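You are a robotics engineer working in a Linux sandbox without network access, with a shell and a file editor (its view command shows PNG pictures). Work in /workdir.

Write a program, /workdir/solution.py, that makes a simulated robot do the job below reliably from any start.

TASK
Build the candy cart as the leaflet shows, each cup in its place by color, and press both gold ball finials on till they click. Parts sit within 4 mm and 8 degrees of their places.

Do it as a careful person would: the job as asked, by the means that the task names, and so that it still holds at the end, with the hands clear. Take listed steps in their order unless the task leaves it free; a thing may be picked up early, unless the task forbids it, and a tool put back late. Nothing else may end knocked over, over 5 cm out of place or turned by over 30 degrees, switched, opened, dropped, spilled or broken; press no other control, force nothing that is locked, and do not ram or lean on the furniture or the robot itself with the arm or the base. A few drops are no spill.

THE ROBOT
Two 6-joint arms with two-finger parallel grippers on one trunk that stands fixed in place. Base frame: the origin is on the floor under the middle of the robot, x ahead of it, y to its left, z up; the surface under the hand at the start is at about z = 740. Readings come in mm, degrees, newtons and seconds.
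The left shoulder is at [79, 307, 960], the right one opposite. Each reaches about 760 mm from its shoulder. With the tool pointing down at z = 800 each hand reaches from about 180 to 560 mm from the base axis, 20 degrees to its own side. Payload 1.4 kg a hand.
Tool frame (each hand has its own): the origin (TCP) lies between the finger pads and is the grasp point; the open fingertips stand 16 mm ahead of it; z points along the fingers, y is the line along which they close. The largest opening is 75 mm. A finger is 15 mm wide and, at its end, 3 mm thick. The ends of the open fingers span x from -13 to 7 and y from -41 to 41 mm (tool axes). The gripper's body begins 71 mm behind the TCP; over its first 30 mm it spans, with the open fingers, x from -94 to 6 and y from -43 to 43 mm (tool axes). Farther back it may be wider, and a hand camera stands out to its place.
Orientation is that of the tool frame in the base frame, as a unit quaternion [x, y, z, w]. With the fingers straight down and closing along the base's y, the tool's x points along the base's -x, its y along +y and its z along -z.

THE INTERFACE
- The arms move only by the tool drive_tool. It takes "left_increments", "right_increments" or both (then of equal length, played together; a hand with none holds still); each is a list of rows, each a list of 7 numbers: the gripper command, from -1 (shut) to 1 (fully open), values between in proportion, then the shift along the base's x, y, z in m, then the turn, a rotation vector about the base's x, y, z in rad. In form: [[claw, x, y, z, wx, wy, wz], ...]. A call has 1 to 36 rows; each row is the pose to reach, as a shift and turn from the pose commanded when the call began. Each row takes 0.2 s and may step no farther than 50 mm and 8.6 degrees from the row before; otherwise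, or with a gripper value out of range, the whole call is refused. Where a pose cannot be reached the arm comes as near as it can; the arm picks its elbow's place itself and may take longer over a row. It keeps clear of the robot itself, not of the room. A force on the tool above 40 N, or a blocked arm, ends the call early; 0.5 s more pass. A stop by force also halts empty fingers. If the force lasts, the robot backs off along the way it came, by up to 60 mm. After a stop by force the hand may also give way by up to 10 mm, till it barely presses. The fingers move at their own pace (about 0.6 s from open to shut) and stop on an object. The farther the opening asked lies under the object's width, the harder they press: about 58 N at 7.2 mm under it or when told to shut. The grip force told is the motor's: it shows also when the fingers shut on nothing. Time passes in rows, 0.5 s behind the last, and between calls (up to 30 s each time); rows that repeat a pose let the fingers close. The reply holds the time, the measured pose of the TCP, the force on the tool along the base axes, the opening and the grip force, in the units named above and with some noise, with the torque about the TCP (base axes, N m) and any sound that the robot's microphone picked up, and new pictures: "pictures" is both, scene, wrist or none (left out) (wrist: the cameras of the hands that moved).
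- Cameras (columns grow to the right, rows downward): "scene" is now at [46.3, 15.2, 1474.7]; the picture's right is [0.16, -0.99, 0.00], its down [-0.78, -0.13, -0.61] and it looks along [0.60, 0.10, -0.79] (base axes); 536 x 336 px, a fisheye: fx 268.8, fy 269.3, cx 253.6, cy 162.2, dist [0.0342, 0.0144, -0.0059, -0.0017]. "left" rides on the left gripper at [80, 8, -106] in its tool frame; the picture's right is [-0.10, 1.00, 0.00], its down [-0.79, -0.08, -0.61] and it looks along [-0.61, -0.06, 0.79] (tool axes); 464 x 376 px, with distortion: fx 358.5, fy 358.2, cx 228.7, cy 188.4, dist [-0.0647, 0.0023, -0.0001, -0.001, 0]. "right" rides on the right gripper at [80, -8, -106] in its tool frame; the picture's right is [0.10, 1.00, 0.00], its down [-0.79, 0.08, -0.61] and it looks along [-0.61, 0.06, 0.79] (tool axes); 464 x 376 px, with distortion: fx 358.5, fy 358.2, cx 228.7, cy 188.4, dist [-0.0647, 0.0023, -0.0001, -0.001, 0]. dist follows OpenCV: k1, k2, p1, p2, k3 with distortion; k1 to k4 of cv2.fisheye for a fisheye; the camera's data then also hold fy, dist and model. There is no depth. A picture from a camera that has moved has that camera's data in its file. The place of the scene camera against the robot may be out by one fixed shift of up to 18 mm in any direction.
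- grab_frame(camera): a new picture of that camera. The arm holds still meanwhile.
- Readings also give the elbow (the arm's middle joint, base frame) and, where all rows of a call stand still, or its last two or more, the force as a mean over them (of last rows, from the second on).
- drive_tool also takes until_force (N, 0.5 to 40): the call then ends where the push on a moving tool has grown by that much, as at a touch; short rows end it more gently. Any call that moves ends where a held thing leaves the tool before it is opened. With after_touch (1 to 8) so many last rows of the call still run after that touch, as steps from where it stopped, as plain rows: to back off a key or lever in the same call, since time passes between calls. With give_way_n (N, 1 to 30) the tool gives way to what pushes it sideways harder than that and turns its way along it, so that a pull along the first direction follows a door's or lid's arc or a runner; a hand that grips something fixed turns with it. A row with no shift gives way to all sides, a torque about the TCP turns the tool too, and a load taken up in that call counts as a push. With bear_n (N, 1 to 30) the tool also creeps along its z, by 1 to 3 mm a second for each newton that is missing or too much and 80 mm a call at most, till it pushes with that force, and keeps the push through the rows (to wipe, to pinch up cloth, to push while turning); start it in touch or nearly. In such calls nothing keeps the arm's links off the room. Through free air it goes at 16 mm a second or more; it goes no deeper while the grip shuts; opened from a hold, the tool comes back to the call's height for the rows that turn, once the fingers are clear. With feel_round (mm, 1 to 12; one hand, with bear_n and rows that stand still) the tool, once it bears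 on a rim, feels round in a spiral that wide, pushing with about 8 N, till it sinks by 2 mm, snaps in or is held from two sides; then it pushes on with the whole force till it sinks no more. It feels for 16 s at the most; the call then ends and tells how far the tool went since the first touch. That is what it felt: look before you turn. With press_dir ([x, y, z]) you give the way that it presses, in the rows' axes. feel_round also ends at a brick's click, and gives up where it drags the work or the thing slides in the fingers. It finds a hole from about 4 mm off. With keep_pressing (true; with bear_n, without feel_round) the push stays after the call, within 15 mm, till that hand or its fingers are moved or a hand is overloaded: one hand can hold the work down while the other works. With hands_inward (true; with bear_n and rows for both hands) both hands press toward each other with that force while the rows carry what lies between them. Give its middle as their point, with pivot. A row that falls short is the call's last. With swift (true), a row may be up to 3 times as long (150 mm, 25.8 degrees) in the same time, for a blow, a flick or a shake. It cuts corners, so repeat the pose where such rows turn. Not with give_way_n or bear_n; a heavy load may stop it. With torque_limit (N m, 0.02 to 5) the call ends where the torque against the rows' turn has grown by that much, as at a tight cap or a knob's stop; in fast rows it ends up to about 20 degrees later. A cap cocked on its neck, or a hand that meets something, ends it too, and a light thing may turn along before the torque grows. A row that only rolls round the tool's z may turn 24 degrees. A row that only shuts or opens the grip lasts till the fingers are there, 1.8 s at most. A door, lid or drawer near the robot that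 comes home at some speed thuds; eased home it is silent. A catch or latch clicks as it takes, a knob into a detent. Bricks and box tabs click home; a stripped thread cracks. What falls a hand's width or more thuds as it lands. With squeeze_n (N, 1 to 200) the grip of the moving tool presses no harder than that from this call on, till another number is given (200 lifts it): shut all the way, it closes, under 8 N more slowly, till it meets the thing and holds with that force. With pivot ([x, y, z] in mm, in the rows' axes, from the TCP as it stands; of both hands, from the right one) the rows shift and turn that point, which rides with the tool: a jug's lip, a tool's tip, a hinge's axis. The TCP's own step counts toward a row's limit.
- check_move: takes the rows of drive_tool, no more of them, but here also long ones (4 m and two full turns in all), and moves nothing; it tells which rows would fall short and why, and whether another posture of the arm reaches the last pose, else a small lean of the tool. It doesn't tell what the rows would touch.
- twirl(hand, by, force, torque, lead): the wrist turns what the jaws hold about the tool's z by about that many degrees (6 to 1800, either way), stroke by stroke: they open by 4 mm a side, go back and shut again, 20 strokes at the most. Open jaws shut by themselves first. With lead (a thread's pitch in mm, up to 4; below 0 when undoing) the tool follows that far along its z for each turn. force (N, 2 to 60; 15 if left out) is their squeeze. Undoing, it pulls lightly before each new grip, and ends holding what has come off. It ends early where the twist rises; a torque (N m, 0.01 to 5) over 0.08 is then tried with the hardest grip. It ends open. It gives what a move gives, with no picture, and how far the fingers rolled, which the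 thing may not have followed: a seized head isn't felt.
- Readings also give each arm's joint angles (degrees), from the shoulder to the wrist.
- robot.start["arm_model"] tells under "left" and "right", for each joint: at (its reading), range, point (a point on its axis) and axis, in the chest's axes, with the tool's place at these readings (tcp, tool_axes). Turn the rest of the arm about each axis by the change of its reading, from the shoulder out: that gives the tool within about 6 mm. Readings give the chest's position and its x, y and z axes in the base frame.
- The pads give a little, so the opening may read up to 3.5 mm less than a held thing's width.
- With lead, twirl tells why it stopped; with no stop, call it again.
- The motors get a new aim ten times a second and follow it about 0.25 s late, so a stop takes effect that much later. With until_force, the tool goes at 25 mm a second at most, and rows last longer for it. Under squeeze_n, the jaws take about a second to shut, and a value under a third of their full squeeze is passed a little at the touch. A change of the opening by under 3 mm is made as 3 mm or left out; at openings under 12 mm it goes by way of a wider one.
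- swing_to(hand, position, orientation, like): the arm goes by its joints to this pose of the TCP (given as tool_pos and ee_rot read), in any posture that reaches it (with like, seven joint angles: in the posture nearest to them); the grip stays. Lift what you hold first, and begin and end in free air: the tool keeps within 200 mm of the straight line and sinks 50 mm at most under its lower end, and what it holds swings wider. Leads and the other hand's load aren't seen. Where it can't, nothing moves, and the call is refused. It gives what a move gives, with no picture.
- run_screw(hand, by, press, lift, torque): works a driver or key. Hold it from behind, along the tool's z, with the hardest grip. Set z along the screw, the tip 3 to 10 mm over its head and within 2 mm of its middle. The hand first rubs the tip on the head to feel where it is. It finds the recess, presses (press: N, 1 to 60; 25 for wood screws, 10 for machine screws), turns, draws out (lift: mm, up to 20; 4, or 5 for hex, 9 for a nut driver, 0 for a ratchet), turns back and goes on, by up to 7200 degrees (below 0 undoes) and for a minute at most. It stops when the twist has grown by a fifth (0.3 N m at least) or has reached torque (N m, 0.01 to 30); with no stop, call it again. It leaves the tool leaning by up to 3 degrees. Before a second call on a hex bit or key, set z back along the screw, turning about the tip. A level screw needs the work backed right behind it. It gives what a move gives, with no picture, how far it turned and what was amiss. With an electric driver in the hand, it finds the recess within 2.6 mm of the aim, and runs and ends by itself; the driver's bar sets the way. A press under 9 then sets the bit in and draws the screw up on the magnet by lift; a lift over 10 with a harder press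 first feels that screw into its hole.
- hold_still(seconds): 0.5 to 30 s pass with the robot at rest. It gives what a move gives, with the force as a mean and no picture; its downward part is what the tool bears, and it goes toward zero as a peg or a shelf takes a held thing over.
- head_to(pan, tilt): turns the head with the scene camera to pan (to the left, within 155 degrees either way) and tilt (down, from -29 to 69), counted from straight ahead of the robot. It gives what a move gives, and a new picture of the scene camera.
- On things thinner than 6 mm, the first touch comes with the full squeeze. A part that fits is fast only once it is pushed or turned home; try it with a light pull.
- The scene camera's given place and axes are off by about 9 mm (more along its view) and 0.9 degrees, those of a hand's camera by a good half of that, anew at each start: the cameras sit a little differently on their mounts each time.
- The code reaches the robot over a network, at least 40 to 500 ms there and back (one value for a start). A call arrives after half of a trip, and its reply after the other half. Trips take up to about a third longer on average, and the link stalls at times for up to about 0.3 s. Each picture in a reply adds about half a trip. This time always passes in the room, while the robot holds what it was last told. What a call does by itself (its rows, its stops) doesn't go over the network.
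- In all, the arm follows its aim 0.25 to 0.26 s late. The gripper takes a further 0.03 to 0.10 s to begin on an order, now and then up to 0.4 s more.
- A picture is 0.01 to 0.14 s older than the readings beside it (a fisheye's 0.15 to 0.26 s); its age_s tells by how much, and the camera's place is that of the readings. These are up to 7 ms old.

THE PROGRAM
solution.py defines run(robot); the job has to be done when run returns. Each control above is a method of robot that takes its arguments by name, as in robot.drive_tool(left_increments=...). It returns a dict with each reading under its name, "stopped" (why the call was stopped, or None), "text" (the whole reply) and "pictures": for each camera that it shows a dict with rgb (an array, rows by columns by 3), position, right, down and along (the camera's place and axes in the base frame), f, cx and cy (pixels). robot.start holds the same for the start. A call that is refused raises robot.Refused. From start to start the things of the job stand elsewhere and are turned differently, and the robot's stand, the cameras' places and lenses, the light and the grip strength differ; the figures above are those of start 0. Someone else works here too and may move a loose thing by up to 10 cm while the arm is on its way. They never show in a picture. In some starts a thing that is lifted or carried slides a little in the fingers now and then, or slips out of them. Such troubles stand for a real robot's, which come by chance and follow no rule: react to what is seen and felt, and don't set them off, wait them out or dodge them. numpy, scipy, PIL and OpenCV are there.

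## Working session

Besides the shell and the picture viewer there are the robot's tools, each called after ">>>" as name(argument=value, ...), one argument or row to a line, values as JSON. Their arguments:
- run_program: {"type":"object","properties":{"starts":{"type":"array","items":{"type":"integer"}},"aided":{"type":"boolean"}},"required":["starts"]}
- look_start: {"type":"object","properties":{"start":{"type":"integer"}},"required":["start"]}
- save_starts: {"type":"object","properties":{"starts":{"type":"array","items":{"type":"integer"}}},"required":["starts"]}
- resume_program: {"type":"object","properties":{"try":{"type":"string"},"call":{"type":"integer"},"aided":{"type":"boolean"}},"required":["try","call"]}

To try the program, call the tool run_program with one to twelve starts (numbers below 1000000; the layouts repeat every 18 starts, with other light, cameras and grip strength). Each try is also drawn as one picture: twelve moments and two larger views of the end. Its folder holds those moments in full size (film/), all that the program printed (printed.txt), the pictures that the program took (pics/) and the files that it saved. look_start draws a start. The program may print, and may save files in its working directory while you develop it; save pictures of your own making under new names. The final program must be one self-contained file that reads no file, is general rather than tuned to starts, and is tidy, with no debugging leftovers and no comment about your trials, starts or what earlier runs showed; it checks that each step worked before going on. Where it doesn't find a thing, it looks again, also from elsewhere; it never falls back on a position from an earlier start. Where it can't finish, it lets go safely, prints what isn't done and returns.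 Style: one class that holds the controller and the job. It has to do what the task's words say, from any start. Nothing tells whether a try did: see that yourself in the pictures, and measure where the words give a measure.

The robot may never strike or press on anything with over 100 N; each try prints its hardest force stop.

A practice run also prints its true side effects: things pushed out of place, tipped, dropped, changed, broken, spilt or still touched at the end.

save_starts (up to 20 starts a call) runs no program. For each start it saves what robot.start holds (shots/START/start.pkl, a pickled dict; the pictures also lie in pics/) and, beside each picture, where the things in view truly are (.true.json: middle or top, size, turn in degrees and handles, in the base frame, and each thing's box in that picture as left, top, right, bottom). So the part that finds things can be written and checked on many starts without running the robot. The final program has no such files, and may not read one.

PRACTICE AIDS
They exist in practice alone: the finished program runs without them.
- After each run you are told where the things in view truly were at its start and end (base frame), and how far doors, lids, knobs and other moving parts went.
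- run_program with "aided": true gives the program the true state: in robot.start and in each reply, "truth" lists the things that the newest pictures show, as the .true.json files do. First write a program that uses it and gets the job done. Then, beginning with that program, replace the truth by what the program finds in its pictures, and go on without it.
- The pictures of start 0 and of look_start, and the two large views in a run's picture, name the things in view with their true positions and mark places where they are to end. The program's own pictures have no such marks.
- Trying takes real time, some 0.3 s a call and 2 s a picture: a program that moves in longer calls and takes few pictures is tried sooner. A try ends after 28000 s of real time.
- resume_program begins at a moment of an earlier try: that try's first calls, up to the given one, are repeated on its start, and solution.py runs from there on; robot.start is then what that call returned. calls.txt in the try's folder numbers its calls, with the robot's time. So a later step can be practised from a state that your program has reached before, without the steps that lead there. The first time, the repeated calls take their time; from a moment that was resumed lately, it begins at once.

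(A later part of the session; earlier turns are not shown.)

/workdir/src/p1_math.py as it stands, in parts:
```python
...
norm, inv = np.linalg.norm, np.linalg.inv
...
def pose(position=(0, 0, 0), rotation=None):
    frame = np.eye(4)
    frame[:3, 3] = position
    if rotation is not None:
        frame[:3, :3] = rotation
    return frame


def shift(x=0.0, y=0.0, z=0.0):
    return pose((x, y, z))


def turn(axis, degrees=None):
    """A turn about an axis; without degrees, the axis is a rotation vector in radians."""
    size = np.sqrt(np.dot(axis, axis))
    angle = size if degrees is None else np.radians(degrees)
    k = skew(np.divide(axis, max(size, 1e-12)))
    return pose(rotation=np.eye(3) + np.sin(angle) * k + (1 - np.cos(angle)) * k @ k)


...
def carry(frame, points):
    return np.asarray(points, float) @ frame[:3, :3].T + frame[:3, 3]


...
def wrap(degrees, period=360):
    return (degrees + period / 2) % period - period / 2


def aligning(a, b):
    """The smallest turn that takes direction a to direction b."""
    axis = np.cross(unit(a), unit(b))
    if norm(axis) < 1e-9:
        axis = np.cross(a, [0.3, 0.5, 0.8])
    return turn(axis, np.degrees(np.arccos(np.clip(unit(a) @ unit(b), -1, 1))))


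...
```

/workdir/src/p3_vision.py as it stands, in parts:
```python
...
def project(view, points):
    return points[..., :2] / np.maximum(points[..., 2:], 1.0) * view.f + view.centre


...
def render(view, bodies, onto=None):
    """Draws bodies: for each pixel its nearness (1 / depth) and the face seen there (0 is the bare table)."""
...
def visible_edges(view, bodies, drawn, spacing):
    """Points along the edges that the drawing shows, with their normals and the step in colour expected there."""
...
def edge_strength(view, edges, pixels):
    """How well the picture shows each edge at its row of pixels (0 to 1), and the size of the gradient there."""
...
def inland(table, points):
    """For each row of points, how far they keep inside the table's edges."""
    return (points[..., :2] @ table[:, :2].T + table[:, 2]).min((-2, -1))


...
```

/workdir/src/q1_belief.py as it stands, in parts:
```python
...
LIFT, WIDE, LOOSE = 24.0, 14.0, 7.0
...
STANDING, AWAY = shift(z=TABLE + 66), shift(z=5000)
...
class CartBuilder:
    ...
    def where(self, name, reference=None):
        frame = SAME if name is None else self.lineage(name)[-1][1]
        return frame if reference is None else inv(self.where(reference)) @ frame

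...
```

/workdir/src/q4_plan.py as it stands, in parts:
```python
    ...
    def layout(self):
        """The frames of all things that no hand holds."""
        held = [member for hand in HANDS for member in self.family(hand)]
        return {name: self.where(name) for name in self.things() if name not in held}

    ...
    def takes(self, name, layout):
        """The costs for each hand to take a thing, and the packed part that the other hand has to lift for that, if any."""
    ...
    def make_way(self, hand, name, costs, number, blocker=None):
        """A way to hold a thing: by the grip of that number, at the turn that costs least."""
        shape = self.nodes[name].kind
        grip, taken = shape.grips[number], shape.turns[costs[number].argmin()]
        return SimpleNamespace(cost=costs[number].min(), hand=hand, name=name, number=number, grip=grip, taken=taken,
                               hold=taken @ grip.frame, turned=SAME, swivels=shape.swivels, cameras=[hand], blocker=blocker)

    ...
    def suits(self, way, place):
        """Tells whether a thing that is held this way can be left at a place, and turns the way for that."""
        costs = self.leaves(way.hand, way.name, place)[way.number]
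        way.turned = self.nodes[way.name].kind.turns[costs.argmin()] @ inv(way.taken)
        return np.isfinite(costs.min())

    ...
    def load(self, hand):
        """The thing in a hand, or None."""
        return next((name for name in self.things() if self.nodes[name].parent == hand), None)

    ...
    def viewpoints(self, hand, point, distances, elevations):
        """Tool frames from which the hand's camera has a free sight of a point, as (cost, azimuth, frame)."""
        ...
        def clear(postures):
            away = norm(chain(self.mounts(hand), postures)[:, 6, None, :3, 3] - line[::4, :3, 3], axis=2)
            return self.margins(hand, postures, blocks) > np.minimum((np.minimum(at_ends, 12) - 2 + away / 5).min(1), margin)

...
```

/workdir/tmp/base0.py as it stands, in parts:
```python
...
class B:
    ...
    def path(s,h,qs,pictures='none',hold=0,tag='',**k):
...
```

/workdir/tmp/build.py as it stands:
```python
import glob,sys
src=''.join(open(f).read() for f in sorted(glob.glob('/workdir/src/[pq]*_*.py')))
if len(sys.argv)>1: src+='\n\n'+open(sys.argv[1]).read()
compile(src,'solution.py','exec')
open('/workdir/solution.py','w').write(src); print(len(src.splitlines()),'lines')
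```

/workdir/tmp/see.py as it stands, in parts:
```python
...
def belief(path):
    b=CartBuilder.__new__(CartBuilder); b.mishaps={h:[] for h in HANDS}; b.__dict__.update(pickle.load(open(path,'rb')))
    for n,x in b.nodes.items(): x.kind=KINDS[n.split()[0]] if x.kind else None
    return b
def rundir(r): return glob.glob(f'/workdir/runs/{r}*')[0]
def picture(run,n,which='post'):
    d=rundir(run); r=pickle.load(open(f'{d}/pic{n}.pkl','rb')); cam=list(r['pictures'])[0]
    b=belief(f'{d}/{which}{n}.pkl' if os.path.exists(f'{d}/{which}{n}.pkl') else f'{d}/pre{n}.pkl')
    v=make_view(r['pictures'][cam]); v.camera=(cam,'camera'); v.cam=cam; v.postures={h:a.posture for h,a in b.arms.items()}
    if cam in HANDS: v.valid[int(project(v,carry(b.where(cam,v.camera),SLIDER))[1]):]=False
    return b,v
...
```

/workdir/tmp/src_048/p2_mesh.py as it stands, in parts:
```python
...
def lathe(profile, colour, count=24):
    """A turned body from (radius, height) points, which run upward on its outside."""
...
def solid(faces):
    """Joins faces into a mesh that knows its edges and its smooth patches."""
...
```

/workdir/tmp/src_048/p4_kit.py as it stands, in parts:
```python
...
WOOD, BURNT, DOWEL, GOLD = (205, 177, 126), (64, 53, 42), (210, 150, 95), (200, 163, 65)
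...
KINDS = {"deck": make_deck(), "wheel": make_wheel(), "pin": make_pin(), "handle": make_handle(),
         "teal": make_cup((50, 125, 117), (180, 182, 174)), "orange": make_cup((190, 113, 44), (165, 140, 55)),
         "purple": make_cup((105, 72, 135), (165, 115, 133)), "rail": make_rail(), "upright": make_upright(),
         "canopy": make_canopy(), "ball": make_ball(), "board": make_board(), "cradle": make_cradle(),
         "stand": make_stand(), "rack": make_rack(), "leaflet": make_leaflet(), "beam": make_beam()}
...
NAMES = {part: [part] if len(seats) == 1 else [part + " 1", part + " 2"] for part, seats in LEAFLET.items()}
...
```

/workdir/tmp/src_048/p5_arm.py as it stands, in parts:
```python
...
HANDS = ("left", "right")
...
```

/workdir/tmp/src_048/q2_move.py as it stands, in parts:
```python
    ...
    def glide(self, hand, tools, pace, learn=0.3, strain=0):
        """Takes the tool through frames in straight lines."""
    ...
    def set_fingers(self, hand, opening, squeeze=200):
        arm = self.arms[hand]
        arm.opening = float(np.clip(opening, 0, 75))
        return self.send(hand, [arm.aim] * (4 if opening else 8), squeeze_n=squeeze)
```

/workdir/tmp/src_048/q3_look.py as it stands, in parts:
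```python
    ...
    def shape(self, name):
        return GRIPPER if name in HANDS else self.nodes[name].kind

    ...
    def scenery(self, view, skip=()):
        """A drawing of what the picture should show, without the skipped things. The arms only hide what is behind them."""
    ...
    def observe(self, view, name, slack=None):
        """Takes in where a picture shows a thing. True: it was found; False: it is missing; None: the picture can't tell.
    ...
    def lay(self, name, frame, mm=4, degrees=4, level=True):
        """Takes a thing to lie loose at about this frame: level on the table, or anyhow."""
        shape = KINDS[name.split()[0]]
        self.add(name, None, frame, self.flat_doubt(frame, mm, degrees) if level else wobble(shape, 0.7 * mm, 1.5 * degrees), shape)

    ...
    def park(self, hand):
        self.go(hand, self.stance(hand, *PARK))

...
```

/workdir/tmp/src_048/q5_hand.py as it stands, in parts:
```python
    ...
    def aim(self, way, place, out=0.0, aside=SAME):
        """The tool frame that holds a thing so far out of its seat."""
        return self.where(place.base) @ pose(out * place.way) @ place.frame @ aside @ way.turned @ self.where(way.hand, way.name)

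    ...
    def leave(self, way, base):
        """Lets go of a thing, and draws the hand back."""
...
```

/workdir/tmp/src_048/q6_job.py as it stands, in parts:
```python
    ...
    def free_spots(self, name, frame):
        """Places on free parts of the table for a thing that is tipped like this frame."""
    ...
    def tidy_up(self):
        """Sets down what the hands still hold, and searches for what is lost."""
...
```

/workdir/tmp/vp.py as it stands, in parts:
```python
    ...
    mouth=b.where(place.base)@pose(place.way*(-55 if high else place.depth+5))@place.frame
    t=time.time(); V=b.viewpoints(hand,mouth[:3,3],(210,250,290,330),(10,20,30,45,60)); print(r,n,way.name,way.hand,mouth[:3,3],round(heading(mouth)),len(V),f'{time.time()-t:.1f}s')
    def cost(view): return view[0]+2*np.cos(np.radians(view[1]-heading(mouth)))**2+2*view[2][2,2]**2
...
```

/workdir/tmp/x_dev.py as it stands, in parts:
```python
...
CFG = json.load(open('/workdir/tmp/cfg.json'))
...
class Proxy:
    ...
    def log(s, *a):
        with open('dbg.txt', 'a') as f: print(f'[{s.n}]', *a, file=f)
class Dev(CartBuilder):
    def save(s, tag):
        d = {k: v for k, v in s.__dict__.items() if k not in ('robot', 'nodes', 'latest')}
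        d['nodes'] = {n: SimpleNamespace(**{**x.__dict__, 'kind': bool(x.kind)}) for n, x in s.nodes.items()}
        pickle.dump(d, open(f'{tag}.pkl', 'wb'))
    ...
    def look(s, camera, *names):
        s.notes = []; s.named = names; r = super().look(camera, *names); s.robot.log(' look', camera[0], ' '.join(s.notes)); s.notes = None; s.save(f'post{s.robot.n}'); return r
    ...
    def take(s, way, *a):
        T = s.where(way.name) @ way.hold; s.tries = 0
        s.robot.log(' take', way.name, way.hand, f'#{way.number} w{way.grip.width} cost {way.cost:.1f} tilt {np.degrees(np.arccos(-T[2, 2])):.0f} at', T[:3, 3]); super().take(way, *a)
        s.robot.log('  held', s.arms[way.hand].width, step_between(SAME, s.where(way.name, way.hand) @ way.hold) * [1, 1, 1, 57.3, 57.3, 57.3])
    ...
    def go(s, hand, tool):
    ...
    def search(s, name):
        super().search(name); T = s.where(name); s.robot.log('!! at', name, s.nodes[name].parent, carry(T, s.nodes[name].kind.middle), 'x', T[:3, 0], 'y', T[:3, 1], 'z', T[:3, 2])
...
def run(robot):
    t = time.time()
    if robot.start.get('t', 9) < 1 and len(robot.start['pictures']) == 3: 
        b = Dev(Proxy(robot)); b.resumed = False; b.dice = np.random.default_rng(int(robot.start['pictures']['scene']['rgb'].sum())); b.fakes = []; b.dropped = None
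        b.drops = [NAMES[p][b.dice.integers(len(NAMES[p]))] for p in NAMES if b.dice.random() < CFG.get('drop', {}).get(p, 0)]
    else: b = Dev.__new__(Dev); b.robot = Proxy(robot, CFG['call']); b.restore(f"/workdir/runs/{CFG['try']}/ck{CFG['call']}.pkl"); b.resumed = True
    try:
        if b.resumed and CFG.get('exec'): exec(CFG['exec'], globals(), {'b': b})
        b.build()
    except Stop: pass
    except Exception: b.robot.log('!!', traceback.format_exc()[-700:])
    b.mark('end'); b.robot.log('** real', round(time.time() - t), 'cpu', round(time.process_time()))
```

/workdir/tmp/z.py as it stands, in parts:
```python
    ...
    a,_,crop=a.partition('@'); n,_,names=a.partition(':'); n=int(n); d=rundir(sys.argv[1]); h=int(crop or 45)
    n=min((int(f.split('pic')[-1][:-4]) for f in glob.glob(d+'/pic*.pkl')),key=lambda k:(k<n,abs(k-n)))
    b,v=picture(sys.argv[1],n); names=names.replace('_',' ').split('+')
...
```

View /tmp/see.png

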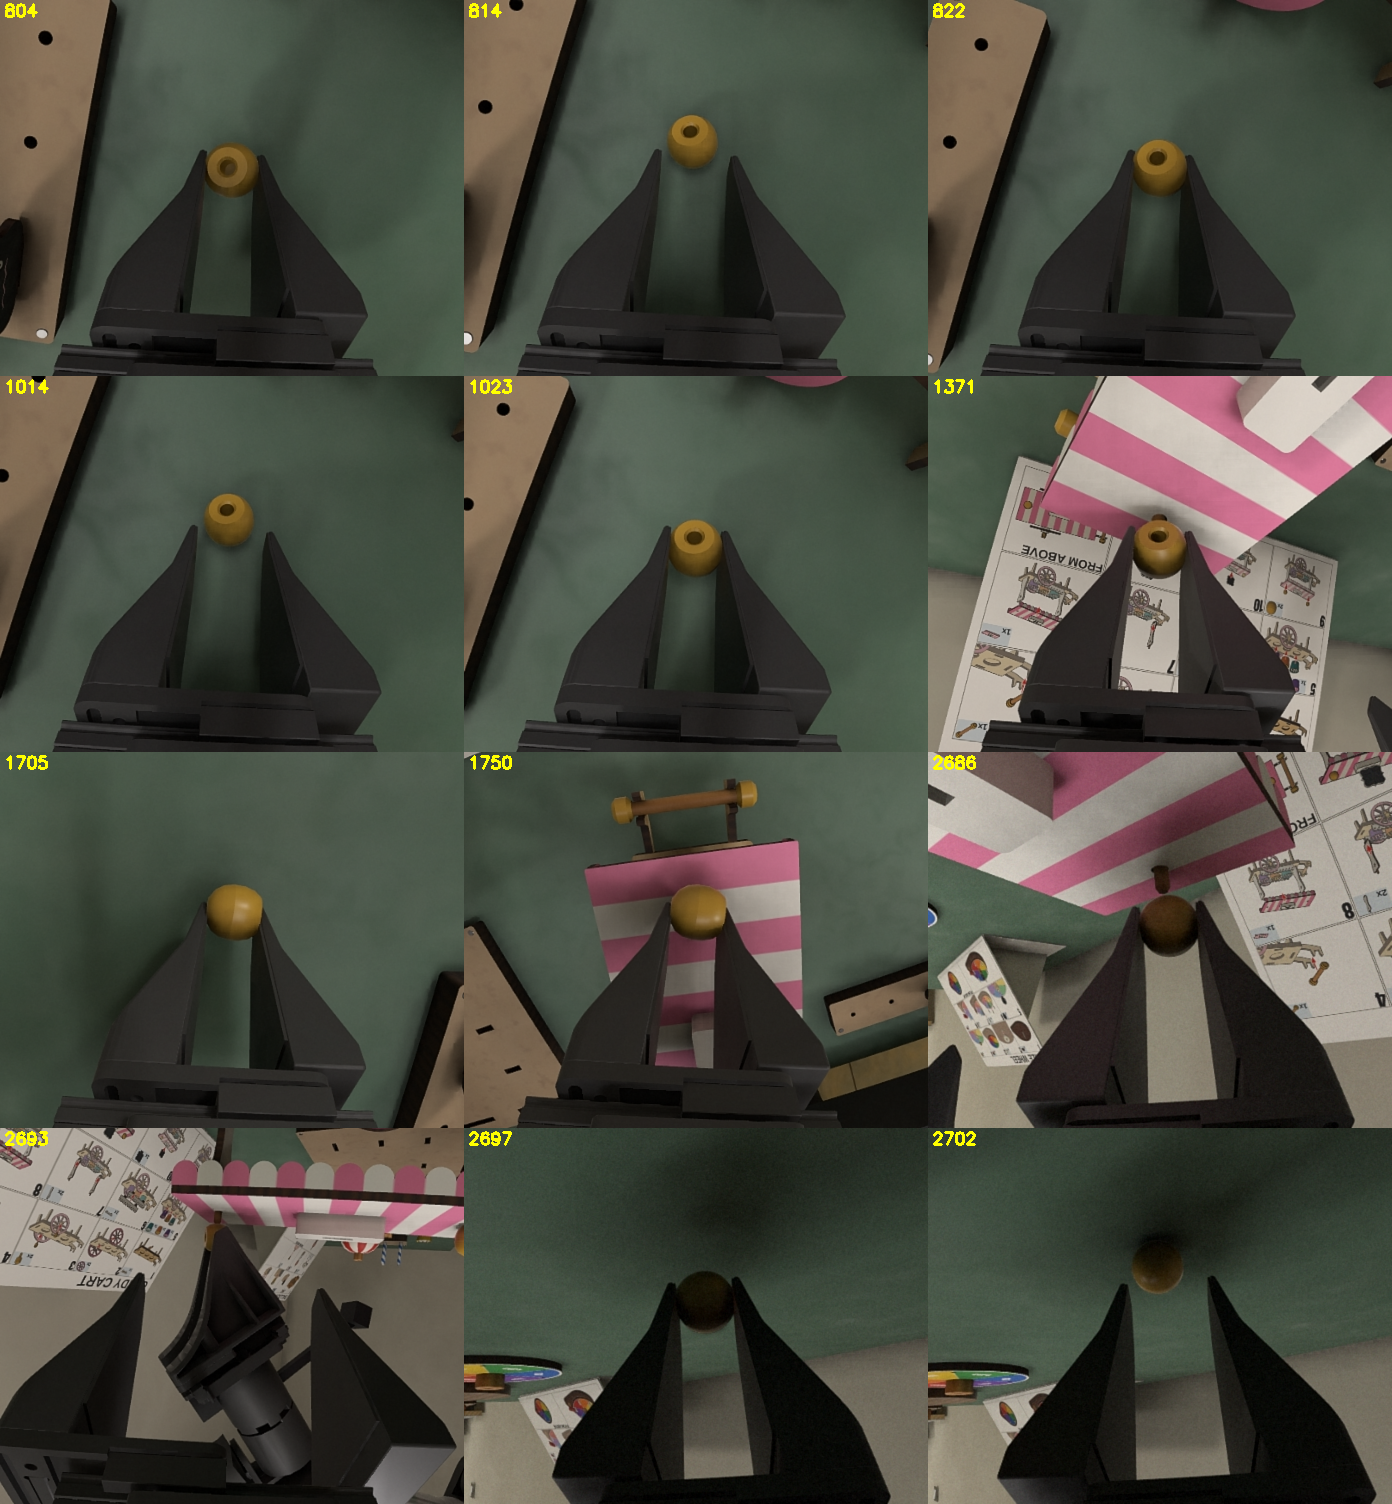

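```bash
cd /workdir; python3 - <<'EOF'
import json,glob
f=sorted(glob.glob('shots/*/pics/*scene*.true.json'))[0]; j=json.load(open(f)); L=j if isinstance(j,list) else j.get('things',j)
print([x for x in L if 'ball' in json.dumps(x)][:1])
EOF
cat tmp/see.py; du -sh runs; df -h /workdir | tail -1; for d in runs/04[0-8]_*; do echo -n "$(basename $d):$(grep -c . $d/dbg.txt 2>/dev/null) "; done; echo; grep -l "at ball" runs/*/dbg.txt; grep -h "at ball" runs/*/dbg.txt | cut -c1-170 | tail -30
```

```text
[{'name': 'gold ball finial', 'centre': [246.0, -349.0, 751.0], 'size': [23.0, 23.0, 22.0], 'yaw': -81.0, 'tilt': 0, 'foot_top_z': [740.0, 762.0], 'box': [386, 271, 395, 280]}]
"""see.py run n[:name,name][@crop] ... -> /tmp/see.png : pictures of a run with the belief after each drawn in"""
from dev import *
def belief(path):
    b=CartBuilder.__new__(CartBuilder); b.mishaps={h:[] for h in HANDS}; b.__dict__.update(pickle.load(open(path,'rb')))
    for n,x in b.nodes.items(): x.kind=KINDS[n.split()[0]] if x.kind else None
    return b
def rundir(r): return glob.glob(f'/workdir/runs/{r}*')[0]
def picture(run,n,which='post'):
    d=rundir(run); r=pickle.load(open(f'{d}/pic{n}.pkl','rb')); cam=list(r['pictures'])[0]
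    b=belief(f'{d}/{which}{n}.pkl' if os.path.exists(f'{d}/{which}{n}.pkl') else f'{d}/pre{n}.pkl')
    v=make_view(r['pictures'][cam]); v.camera=(cam,'camera'); v.cam=cam; v.postures={h:a.posture for h,a in b.arms.items()}
    if cam in HANDS: v.valid[int(project(v,carry(b.where(cam,v.camera),SLIDER))[1]):]=False
    return b,v
if __name__=='__main__':
    ims=[]
    for a in sys.argv[2:]:
        a,_,crop=a.partition('@'); n,_,names=a.partition(':')
        b,v=picture(sys.argv[1],int(n)); names=names.replace('_',' ').split(',') if names else b.shown(v)
        if names==['none']: im=np.ascontiguousarray(bright(v.image)[...,::-1]); im=im if v.cam=='scene' else np.ascontiguousarray(im[::-1,::-1])
        else: im=overlay(v,b.bodies(names,v.camera),b.scenery(v,names),sc=3 if crop else 1,crop=int(crop) if crop else None,text=n,spacing=4)
        s=min(1,620/max(im.shape[:2])); ims.append(cv2.resize(im,None,fx=s,fy=s,interpolation=cv2.INTER_AREA))
    grid(ims,'/tmp/see.png',min(len(ims),3 if max(i.shape[1] for i in ims)<500 else 2))
23G	runs
/dev/vda        252G   25G   57G  30% /
040_start92:165 041_start105:75 042_start105:18 043_start105:76 044_start105:86 045_start106:294 045_start107:288 045_start108:319 045_start109:322 045_start110:411 045_start111:331 046_start112:163 046_start113:291 046_start114:297 046_start115:313 046_start116:333 046_start117:373 047_start112:285 048_start118:315 048_start119:334 048_start120:292 048_start121:320 048_start122:343 048_start123:334 
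runs/033_start42/dbg.txt
runs/037_start85/dbg.txt
runs/046_start117/dbg.txt
[943] !! at ball 1 None [ 453.1 -249.7  751. ] x [ 1.  0. -0.] y [-0.  1. -0.] z [0. 0. 1.]
[599] !! at ball 2 None [380.5 -88.8 751. ] x [ 1. -0.  0.] y [ 0.  1. -0.] z [-0.  0.  1.]
[664] !! at ball 1 None [ 411.1 -402.7  751. ] x [1. 0. 0.] y [-0.  1. -0.] z [-0.  0.  1.]
```

```bash
cd /workdir/tmp; cat > ex_ball.py <<'EOF'
rng=np.random.default_rng(CFG.get('seed',0))
def truth(b): return [(t['centre'],t['tilt'],t['yaw']) for t in b.robot.last.get('truth',[]) if 'ball' in t['name']]
names=list(NAMES['ball'])
for rep in range(CFG.get('reps',8)):
  try:
    name=names[0]; b.troubles=1; b.tidy_up(); shape=b.nodes[name].kind=KINDS['ball'].awkward
    costs,_=b.takes(name,b.layout())
    way=min((b.make_way(h,name,costs[h],k) for h in HANDS for k in range(len(shape.grips))),key=lambda w:w.cost+rng.random())
    b.take(way); hand=way.hand; spot=None
    for _ in range(6):
        spot=spot or next((s for s in b.free_spots(name,turn(X,rng.uniform(25,150)))[:60] if inland(b.table,s.frame[None,:3,3])>110 and b.suits(way,s)),None)
    b.go(hand,b.aim(way,spot,LIFT)); b.glide(hand,b.aim(way,spot,rng.choice([0,3,12,24])),4); b.set_fingers(hand,36)
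    b.lost[name]=b.where(name); b.leave(way,None); b.park(hand); b.lay(name,AWAY); n0=b.robot.n
    b.search(name); n1=b.robot.n; point=carry(b.where(name),shape.middle); taken=[]
    b.save(f'found{rep}')
    for hand in sorted(HANDS,key=lambda hand:abs(b.arms[hand].foot[1]-point[1])):
        b.set_fingers(hand,75)
        for c,az,tool in b.viewpoints(hand,point,(180,210,240),(20,30,40)):
            if len(taken)<4 and all(abs(wrap(az-o))>70 for o in taken):
                taken.append(az)
                with contextlib.suppress(RuntimeError):
                    b.go(hand,tool); b.look(hand,name); b.robot.log('  low',az,f'{c:.1f}',b.where((hand,'camera'))[:3,3]-point,truth(b))
        b.park(hand)
    b.lost.clear(); b.save(f'low{rep}'); b.robot.log('## rep',rep,name,n0,n1,b.robot.n,b.where(name)[:3,2],np.degrees(np.arccos(b.where(name)[2,2])))
  except Exception as e:
    b.robot.log('!! ex',traceback.format_exc()[-300:])
    if 'nowhere' in str(e): b.lost.clear(); names.pop(0)
raise Stop
EOF
for s in 118 119 120 121 122 123; do grep "step ball" ../runs/048_start$s/dbg.txt | head -1; done
python3 - <<'EOF'
import cv2,glob,numpy as np
for s in range(118,124):
    d=f'/workdir/runs/048_start{s}/pics/'
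    print(s,[(c,round(np.mean([cv2.imread(f).mean() for f in sorted(glob.glob(d+f'*_{c}.png'))[-12:]]))) for c in ('left','right')])
EOF
sed -i "s/exec(CFG\['exec'\], globals(), {'b': b})/exec(CFG['exec'], {**globals(), 'b': b})/" x_dev.py; grep -n "exec(" x_dev.py; python3 build.py x_dev.py
```

```text
[477] == step ball t=849
[505] == step ball t=915
[467] == step ball t=776
[528] == step ball t=1180
[538] == step ball t=961
[558] == step ball t=1173
118 [('left', 79), ('right', 115)]
119 [('left', 88), ('right', 93)]
120 [('left', 84), ('right', 97)]
121 [('left', 105), ('right', 69)]
122 [('left', 77), ('right', 101)]
123 [('left', 103), ('right', 95)]
102:        if b.resumed and CFG.get('exec'): exec(CFG['exec'], {**globals(), 'b': b})
2388 lines
```

```bash
cd /workdir/tmp; echo '{"try":"048_start121","call":528,"exec":"exec(open(\"/workdir/tmp/ex_ball.py\").read(),{**globals(),\"b\":b})","seed":1,"reps":8}' > cfg.json; cat cfg.json
```

```text
{"try":"048_start121","call":528,"exec":"exec(open(\"/workdir/tmp/ex_ball.py\").read(),{**globals(),\"b\":b})","seed":1,"reps":8}
```

>>> resume_program(
  try="048_start121",
  call=528,
  aided=true,
)

```text
start 121: the program ran to its end; ended at 2106 s after 332 calls; force stops 0; side effects: none; picture: runs/050_start121/film.png
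truly, at the start (base frame, mm): plywood cart deck middle [455.0, 129.0, 784.0], turned -2.0 degrees; pink cart wheel middle [295.0, 407.0, 791.0], turned -90.0 degrees; gold axle pin middle [249.0, -288.0, 754.0], turned 105.0 degrees; white scalloped rail middle [355.0, 355.0, 765.0], turned -90.0 degrees; white cart upright middle [480.0, 400.0, 817.0], turned -90.0 degrees; pink cart wheel middle [295.0, 303.0, 791.0], turned -90.0 degrees; gold axle pin middle [538.0, -7.0, 754.0], turned 117.0 degrees; white scalloped rail middle [415.0, 355.0, 765.0], turned -90.0 degrees; white cart upright middle [480.0, 310.0, 817.0], turned -90.0 degrees; teal candy cup middle [348.0, -242.0, 757.0], turned 60.0 degrees; orange candy cup middle [310.0, -327.0, 757.0], turned 157.0 degrees; purple candy cup middle [469.0, -29.0, 757.0], turned 77.0 degrees; striped canopy middle [518.0, -316.0, 759.0], turned 85.0 degrees; candy chalkboard middle [285.0, -187.0, 784.0], turned -90.0 degrees; cart handle middle [275.0, 120.0, 761.0], turned 0.0 degrees; gold ball finial middle [346.0, -159.0, 751.0], turned -98.0 degrees
truly, at the end (base frame, mm): plywood cart deck middle [449.0, 128.0, 784.0], turned -165.0 degrees; pink cart wheel middle [412.0, 59.0, 786.0], turned -165.0 degrees; white cart upright middle [334.0, 98.0, 864.0], turned 104.0 degrees; striped canopy middle [426.0, 123.0, 920.0], turned -165.0 degrees; candy chalkboard middle [285.0, -187.0, 784.0], turned -90.0 degrees; gold ball finial middle [346.0, -159.0, 751.0], turned -98.0 degrees; gold ball finial middle [425.0, -92.0, 751.0], turned 66.0 degrees; white bearing disc middle [285.0, -645.0, 744.0], turned -90.0 degrees; rainbow wheel middle [440.0, -565.0, 754.0], turned -70.0 degrees; white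 balloon collar middle [330.0, 745.0, 749.0], turned -90.0 degrees; striped paper balloon middle [480.0, 725.0, 813.0], turned -90.0 degrees
```

```bash
cd /workdir/runs/050_start121; grep "##\|!! ex\|  low" dbg.txt | cut -c1-200 | head -70
```

```text
[566]   low 60 7.0 [ -80.1 -140.1  139.5] [([346.0, -159.0, 751.0], 0, -98.0), ([440.0, -133.0, 751.0], 180, -170.0), ([330.0, 745.0, 749.0], 0, -90.0)]
[568]   low 345 7.0 [-154.7   40.   142.8] [([346.0, -159.0, 751.0], 0, -98.0), ([440.0, -133.0, 751.0], 180, -170.0), ([330.0, 745.0, 749.0], 0, -90.0)]
[572]   low 270 7.6 [  6.2 146.4 116.2] [([346.0, -159.0, 751.0], 0, -98.0), ([440.0, -133.0, 751.0], 180, -170.0)]
[573] ## rep 0 ball 1 549 563 573 [-0. -0.  1.] 0.0011613151408407351
[607]   low 300 7.0 [-82.2 139.1 141.8] [([346.0, -159.0, 751.0], 0, -98.0), ([351.0, -335.0, 752.0], 147, 71.0), ([330.0, 745.0, 749.0], 0, -90.0), ([480.0, 725.0, 813.0], 0, -90.0)]
[609]   low 45 7.0 [-114.5 -115.1  141.2] [([346.0, -159.0, 751.0], 0, -98.0), ([351.0, -335.0, 752.0], 147, 71.0), ([330.0, 745.0, 749.0], 0, -90.0), ([480.0, 725.0, 813.0], 0, -90.0)]
[611]   low 120 9.6 [  75.6 -117.3  121.6] [([346.0, -159.0, 751.0], 0, -98.0), ([351.0, -335.0, 752.0], 147, 71.0), ([330.0, 745.0, 749.0], 0, -90.0), ([480.0, 725.0, 813.0], 0, -90.0)]
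[616]   low 225 9.2 [167.1 157.9  84.4] [([346.0, -159.0, 751.0], 0, -98.0), ([351.0, -335.0, 752.0], 147, 71.0)]
[618] ## rep 1 ball 1 590 604 618 [-0.1 -0.5  0.8] 32.761621081121966
[653]   low 330 7.0 [-162.    90.8  111.6] [([346.0, -159.0, 751.0], 0, -98.0), ([556.0, -285.0, 752.0], 89, 140.0), ([330.0, 745.0, 749.0], 0, -90.0), ([480.0, 725.0, 813.0], 0, -90.0)]
[655]   low 45 7.0 [-128.6 -130.5  111.8] [([346.0, -159.0, 751.0], 0, -98.0), ([556.0, -285.0, 752.0], 89, 140.0), ([330.0, 745.0, 749.0], 0, -90.0), ([480.0, 725.0, 813.0], 0, -90.0)]
[658] ## rep 2 ball 1 636 650 658 [-0.6 -0.5  0.6] 53.697709945793825
[692]   low 60 7.0 [ -78.8 -139.9  142.5] [([346.0, -159.0, 751.0], 0, -98.0), ([436.0, -231.0, 752.0], 101, -34.0), ([330.0, 745.0, 749.0], 0, -90.0), ([480.0, 725.0, 813.0], 0, -90.0)]
[694]   low 330 7.0 [-140.9   79.5  142.4] [([346.0, -159.0, 751.0], 0, -98.0), ([436.0, -231.0, 752.0], 101, -34.0), ([330.0, 745.0, 749.0], 0, -90.0), ([480.0, 725.0, 813.0], 0, -90.0)]
[698]   low 255 7.6 [ 66.1 222.9  82.1] [([346.0, -159.0, 751.0], 0, -98.0), ([436.0, -231.0, 752.0], 101, -34.0)]
[699] ## rep 3 ball 1 675 689 699 [-0.4 -0.1  0.9] 21.939254914126256
[733]   low 300 7.0 [-83.2 139.3 141.3] [([346.0, -159.0, 751.0], 0, -98.0), ([368.0, -348.0, 751.0], 89, -156.0), ([330.0, 745.0, 749.0], 0, -90.0), ([480.0, 725.0, 813.0], 0, -90.0)]
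[735]   low 45 7.0 [-114.7 -113.7  141.8] [([346.0, -159.0, 751.0], 0, -98.0), ([368.0, -348.0, 751.0], 89, -156.0), ([330.0, 745.0, 749.0], 0, -90.0), ([480.0, 725.0, 813.0], 0, -90.0)]
[738] ## rep 4 ball 1 716 730 738 [-0.5  0.8  0.2] 79.05178964693468
[771]   low 330 7.0 [-161.9   90.8  111.7] [([346.0, -159.0, 751.0], 0, -98.0), ([563.0, -318.0, 751.0], 0, -158.0), ([330.0, 745.0, 749.0], 0, -90.0), ([480.0, 725.0, 813.0], 0, -90.0)]
[773]   low 45 7.0 [-127.8 -131.2  111.8] [([346.0, -159.0, 751.0], 0, -98.0), ([563.0, -318.0, 751.0], 0, -158.0), ([330.0, 745.0, 749.0], 0, -90.0), ([480.0, 725.0, 813.0], 0, -90.0)]
[776] ## rep 5 ball 1 754 768 776 [-0.  0.  1.] 0.00047643093993578753
[809]   low 330 7.0 [-141.1   80.1  141.8] [([346.0, -159.0, 751.0], 0, -98.0), ([479.0, -307.0, 752.0], 147, -83.0), ([330.0, 745.0, 749.0], 0, -90.0), ([480.0, 725.0, 813.0], 0, -90.0)]
[811]   low 45 7.0 [-112.6 -114.9  142.2] [([346.0, -159.0, 751.0], 0, -98.0), ([479.0, -307.0, 752.0], 147, -83.0), ([330.0, 745.0, 749.0], 0, -90.0), ([480.0, 725.0, 813.0], 0, -90.0)]
[813]   low 255 7.8 [ 36.1 134.  123.9] [([346.0, -159.0, 751.0], 0, -98.0), ([479.0, -307.0, 752.0], 147, -83.0), ([330.0, 745.0, 749.0], 0, -90.0), ([480.0, 725.0, 813.0], 0, -90.0)]
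[816] ## rep 6 ball 1 792 806 816 [-0.4  0.7  0.6] 52.950789816634476
[851]   low 0 7.0 [-160.4   -2.1  141.7] [([346.0, -159.0, 751.0], 0, -98.0), ([425.0, -92.0, 751.0], 180, 66.0), ([330.0, 745.0, 749.0], 0, -90.0), ([480.0, 725.0, 813.0], 0, -90.0)]
[853]   low 75 7.0 [ -40.2 -154.4  142.4] [([346.0, -159.0, 751.0], 0, -98.0), ([425.0, -92.0, 751.0], 180, 66.0)]
[858]   low 240 8.0 [ 77.2 126.3 111.1] [([346.0, -159.0, 751.0], 0, -98.0), ([425.0, -92.0, 751.0], 180, 66.0)]
[860] ## rep 7 ball 1 834 848 860 [-0.  0.  1.] 0.0008382279047125198
```

```bash
cd /workdir/tmp; cat > ballset.py <<'EOF'
from see import *
import re,time
def cases(run):
    d=rundir(run); L=open(d+'/dbg.txt').read().splitlines(); tr=None; out=[]
    pics=sorted(int(f.split('pic')[-1][:-4]) for f in glob.glob(d+'/pic*.pkl'))
    for l in L:
        if '  low' in l: tr=eval(l[l.index('[(['):]) if '[([' in l else tr
        if '## rep' in l:
            w=l.split(); rep=int(w[3]); name=w[4]+' '+w[5]; n0,n1,n2=map(int,w[6:9])
            b=belief(f'{d}/low{rep}.pkl'); c=carry(b.where(name),KINDS['ball'].middle)
            t=min(tr,key=lambda t:norm(t[0]-c))
            out.append(SimpleNamespace(run=run,rep=rep,name=name,high=[n for n in pics if n0<n<=n1],low=[n for n in pics if n1<n<=n2],tilt=t[1],centre=c))
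    return out
def crop(v,c,h=30,size=150):
    p=project(v,c); s=size/2/h; M=np.array([[s,0,size/2-s*p[0]],[0,s,size/2-s*p[1]]])
    return cv2.warpAffine(np.ascontiguousarray(np.clip(v.image,0,255).astype(np.uint8)[...,::-1]),M,(size,size),flags=cv2.INTER_CUBIC),M
if __name__=='__main__':
    rows=[]
    for c in cases(sys.argv[1]):
        ims=[]
        for n in (c.high[-3:]+c.low):
            b,v=picture(c.run,n); im,_=crop(v,carry(inv(b.where(v.camera)),c.centre)); cv2.putText(im,f'{n} t{c.tilt}',(2,12),0,0.4,(0,255,255)); ims.append(im)
        rows.append(np.hstack(ims+[ims[0]*0]*(7-len(ims))))
    cv2.imwrite('/tmp/see.png',np.vstack(rows))
EOF
OMP_NUM_THREADS=1 python3 ballset.py 050
```

```text
(no output)
```

View /tmp/see.png

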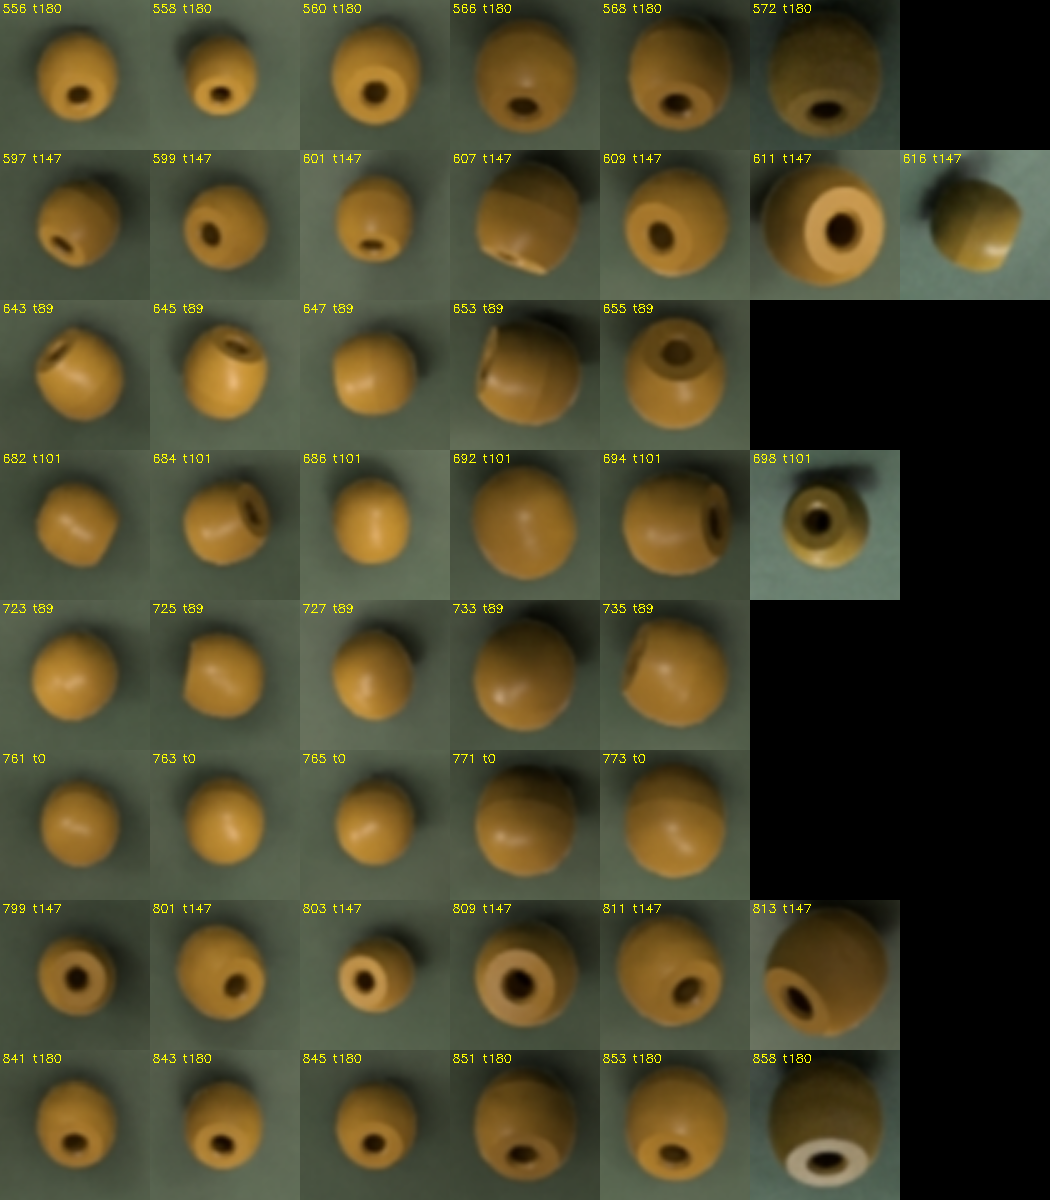

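```bash
cd /workdir/tmp; cat ../src/p2_mesh.py | sed -n '/^def lathe/,$p'; cat > tball.py <<'EOF'
from ballset import *
def sphere(n):
    k=np.arange(n)+0.5; z=1-2*k/n; a=k*2.39996
    return np.c_[np.sqrt(1-z*z)*np.cos(a),np.sqrt(1-z*z)*np.sin(a),z]
AX=np.vstack([Z,sphere(300)])
prof=[(3.2, 0), (7.25, 0), (9.2, 2), (10.5, 4.5), (11.2, 7.5), (11.45, 11), (11.05, 14.5), (9.85, 17.5),(7.7, 20), (4.3, 22), (0, 22)]
MESH=solid(lathe([(0,8),(3.2,8),(3.2,0)],BURNT)+lathe(prof,GOLD)) if 'dark' in sys.argv else KINDS['ball'].mesh
SH=np.array(list(itertools.product(range(-3,4),repeat=2)))
def table(view,frames,behind):
    out=[]
    for f in frames:
        e=visible_edges(view,[(MESH,f)],render(view,[(MESH,f)],behind),2.0)
        out.append((edge_strength(view,e,project(view,e.spots)[:,None]+SH)[0].sum(0).max(),len(e.spots)) if len(e.spots) else (0,0))
    return np.array(out)
if __name__=='__main__':
    R={}
    for c in cases(sys.argv[1]):
        for n in c.high[-3:]+c.low:
            b,v=picture(c.run,n); t=time.time()
            if n in c.high:
                b.lay(c.name,pose(c.centre-11*Z),2,1,False); b.observe(v,c.name)
            centre=carry(b.where(c.name),KINDS['ball'].middle)
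            frames=[inv(b.where(v.camera))@pose(centre)@aligning(Z,a)@shift(z=-11) for a in AX]
            R[c.rep,n]=table(v,frames,b.scenery(v,[c.name]))
        print(c.rep,f'{time.time()-t:.1f}s',end=' ',flush=True)
    pickle.dump(R,open(f'/tmp/tb_{sys.argv[1]}_{"dark" in sys.argv}.pkl','wb'))
EOF
cat > tball2.py <<'EOF'
from tball import *
for run in sys.argv[1].split(','):
  for dark in (False,True):
    f=f'/tmp/tb_{run}_{dark}.pkl'
    if not os.path.exists(f): continue
    R=pickle.load(open(f,'rb')); C=cases(run)
    for base in (0.2,0.3,0.4):
        s=''
        for c in C:
            r=[]
            for ns in (c.high[-3:],c.low,c.high[-3:]+c.low):
                t=sum(R[c.rep,n]@[1,-base] for n in ns); k=t.argmax(); far=AX@AX[k]<0.87
                r.append(f'{np.degrees(np.arccos(AX[k,2])):.0f}({t[k]-t[far].max():.0f})')
            s+=f' [{c.tilt}] '+' '.join(r)
        print(dark,base,s)
EOF
export OMP_NUM_THREADS=1; python3 tball.py 050 & python3 tball.py 050 dark; wait; echo; python3 tball2.py 050
```

```text
def lathe(profile, colour, count=24):
    """A turned body from (radius, height) points, which run upward on its outside."""
    faces = []
    for (r0, z0), (r1, z1) in zip(profile, profile[1:]):
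        a, b = at_height(ring(r0, count=count), z0), at_height(ring(r1, count=count), z1)
        if z0 == z1:
            outlines = [a, b[::-1]] if r0 > r1 else [b[::-1], a]
            faces.append((outlines[:2 if min(r0, r1) else 1], colour))
        else:
            faces += [([np.array([a[k - 1], a[k], b[k], b[k - 1]])], colour) for k in range(count)]
    return faces


def placed(frame, faces):
    return [([carry(frame, o) for o in outlines], colour) for outlines, colour in faces]


def solid(faces):
    """Joins faces into a mesh that knows its edges and its smooth patches."""
    index, points, loops, normals, owners = {}, [], [], [], {}
    for number, (outlines, _) in enumerate(faces):
        loops.append([])
        for outline in outlines:
            loop = [index.setdefault(tuple(key), len(index)) for key in np.round(outline * 100).astype(int)]
            for k, point in zip(loop, outline):
                if k == len(points):
                    points.append(point)
            loops[-1].append(np.array(loop))
            for a, b in zip(loop, loop[1:] + loop[:1]):
                if a != b:
                    owners.setdefault((min(a, b), max(a, b)), []).append(number)
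        normals.append(np.cross(outlines[0], np.roll(outlines[0], -1, axis=0)).sum(0))
    points, normals = np.array(points), unit(normals)
    colours = np.array([colour for _, colour in faces], float)
    ends = np.array(list(owners))
    sides = np.array([(o[0], o[-1]) for o in owners.values()])
    one, two = sides.T
    smooth = ((normals[one] * normals[two]).sum(1) > 0.82) & (colours[one] == colours[two]).all(1) & (one != two)
    links = coo_matrix((np.ones(smooth.sum()), (one[smooth], two[smooth])), (len(faces),) * 2)
    return SimpleNamespace(points=points, loops=loops, normals=normals, colours=colours, ends=ends, sides=sides,
                           anchors=points[[face[0][0] for face in loops]], smooth=smooth,
                           patches=connected_components(links, directed=False)[1],
                           corners=np.concatenate([face[0] for face in loops]),
                           starts=np.cumsum([0] + [len(face[0]) for face in loops[:-1]]))


0 0.9s 0 1.0s 1 0.9s 1 0.9s 2 0.9s 2 0.9s 3 0.9s 3 0.9s 4 1.0s 4 1.0s 5 1.0s 5 1.0s 6 1.0s 6 1.0s 7 1.0s 7 1.0s 
False 0.2  [180] 172(40) 172(28) 172(72) [147] 147(21) 139(45) 147(66) [89] 90(12) 98(10) 90(22) [101] 97(3) 97(26) 97(33) [89] 94(5) 94(7) 94(12) [0] 155(2) 0(0) 155(1) [147] 143(36) 143(46) 143(85) [180] 172(35) 172(27) 172(70)
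False 0.3  [180] 172(31) 172(17) 172(50) [147] 147(15) 139(35) 147(47) [89] 90(8) 98(4) 90(12) [101] 97(4) 97(20) 97(25) [89] 94(7) 94(7) 94(16) [0] 72(1) 0(2) 5(4) [147] 143(31) 143(32) 143(70) [180] 172(28) 172(16) 172(48)
False 0.4  [180] 172(20) 172(6) 172(27) [147] 147(8) 139(24) 147(26) [89] 90(4) 88(0) 90(2) [101] 97(3) 97(14) 97(18) [89] 94(7) 94(5) 94(13) [0] 10(0) 0(4) 5(5) [147] 143(24) 143(18) 143(45) [180] 172(20) 172(5) 172(26)
True 0.2  [180] 172(36) 172(31) 172(71) [147] 157(21) 139(45) 147(61) [89] 85(10) 98(20) 85(31) [101] 97(8) 97(42) 97(53) [89] 94(4) 94(6) 94(11) [0] 159(3) 64(0) 159(2) [147] 143(37) 143(47) 143(88) [180] 172(30) 172(24) 172(61)
True 0.3  [180] 172(27) 172(20) 172(48) [147] 157(15) 139(34) 147(42) [89] 85(7) 98(14) 85(23) [101] 97(9) 97(36) 97(45) [89] 94(5) 89(6) 94(13) [0] 108(0) 0(2) 5(3) [147] 143(30) 143(33) 143(70) [180] 172(24) 170(13) 172(40)
True 0.4  [180] 172(18) 172(8) 172(26) [147] 157(7) 139(23) 139(24) [89] 85(4) 85(10) 85(15) [101] 97(7) 97(29) 97(38) [89] 94(7) 89(6) 94(13) [0] 91(0) 0(3) 5(4) [147] 143(21) 143(19) 143(43) [180] 172(16) 170(3) 172(20)
```

```bash
cd /workdir/tmp; sed -n '/^def aligning/,/^def spread/p' ../src/p1_math.py; sed -n '/^def make_arm/,/^def /p' ../src/p5_arm.py; sed -n '/^def ring/,/^def /p' ../src/p2_mesh.py; ls w*.pkl | tr '\n' ' '; cat dev.py | head -20
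```

```text
def aligning(a, b):
    """The smallest turn that takes direction a to direction b."""
    axis = np.cross(unit(a), unit(b))
    if norm(axis) < 1e-9:
        axis = np.cross(a, [0.3, 0.5, 0.8])
    return turn(axis, np.degrees(np.arccos(np.clip(unit(a) @ unit(b), -1, 1))))


def spread(mm, degrees):
def make_arm(start, hand):
    """An arm's chain of mounts, and balls that enclose it as (link, place on the link, radius)."""
    model, chest = start["arm_model"][hand], pose(start["chest position"], np.transpose(start["chest axes"]))
    posture, points = np.array(model["at"])[JOINTS], carry(chest, model["point"])[JOINTS]
    axes = unit(np.array(model["axis"])[JOINTS] @ chest[:3, :3].T)
    tool = chest @ pose(model["tcp"], Rotation.from_matrix(np.transpose(model["tool_axes"])).as_matrix())
    links = [pose(point) @ aligning(Z, axis) for point, axis in zip(points, axes)]
    mounts = [inv(a) @ b @ turn(Z, -angle) for a, b, angle in zip([SAME] + links, links + [tool], [*posture, 0])]
    _, shoulder, elbow, knuckle, motor, housing = points
    wrist, foot = housing + axes[5] * (axes[5] @ (motor - housing)), np.r_[points[0, :2], shoulder[2]]
    arm = SimpleNamespace(mounts=mounts, start=posture, limits=np.array(model["range"])[JOINTS], foot=foot,
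                          wrist=carry(inv(tool), wrist), lengths=norm(np.diff([foot, shoulder, elbow, knuckle, wrist], axis=0), axis=1))
    arm.bent = bends(arm, tool[None])[0]
    arm.signs = np.sign(np.diag(wrap(bends(arm, chain(mounts, posture + np.eye(6))[:, 6]) - arm.bent)))
    rise = np.cross(unit(knuckle - elbow), axes[2])
    balls = [(1, shoulder + part * (elbow - shoulder), 46) for part in np.linspace(0, 1, 6)]
    balls += [(2, elbow + part * (knuckle - elbow) + 60 * (1 - part) * rise, 46) for part in np.linspace(0, 1, 7)]
    balls += [(3, wrist + 1.3 * (motor - wrist), 42), (3, (knuckle + motor) / 2, 42), (3, wrist, 40)]
    arm.balls = [(link, carry(inv(links[link]), point), radius) for link, point, radius in balls]
    return arm


@functools.cache
def gripper_balls(opening):
def ring(radius, x=0.0, y=0.0, count=24, start=0, end=None):
    angles = np.radians(np.arange(count) * 360 / count if end is None else np.linspace(start, end, count))
    return np.c_[x + radius * np.cos(angles), y + radius * np.sin(angles)]


def oblong(length, width, x=0.0, y=0.0, corner=0.0):
w0.pkl w1.pkl w10.pkl w11.pkl w12.pkl w13.pkl w14.pkl w15.pkl w16.pkl w17.pkl w2.pkl w3.pkl w4.pkl w5.pkl w6.pkl w7.pkl w8.pkl w9.pkl import sys,pickle,glob,json,time,os
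for _f in sorted(glob.glob('/workdir/src/p*_*.py')): exec(compile(open(_f).read(),_f,'exec'))
open('/workdir/tmp/_cls.py','w').write(''.join(open(f).read() for f in sorted(glob.glob('/workdir/src/q*_*.py')))); exec(compile(open('/workdir/tmp/_cls.py').read(),'/workdir/tmp/_cls.py','exec'))
np.set_printoptions(precision=2,suppress=True,linewidth=170)
def load(run):
    return pickle.load(open(glob.glob(f'/workdir/runs/{run}*/log.pkl')[0],'rb'))
_c={}
def pics(run):
    if run not in _c:
        st,log=load(run); _c[run]=[r for r in log if r.get('pictures')]
    return _c[run]
def V(run,k,cam=None):
    r=pics(run)[k]; cam=cam or list(r['pictures'])[0]
    v=make_view(r['pictures'][cam]); v.reply=r; v.cam=cam
    if cam!='scene':
        v.tool=pose(r[cam+'_tool_pos'],Rotation.from_quat(r[cam+'_ee_rot']).as_matrix()); v.width=r[cam+'_width']
    return v
def grid(ims,out,cols):
    h=max(i.shape[0] for i in ims); w=max(i.shape[1] for i in ims)
    rows=(len(ims)+cols-1)//cols
```

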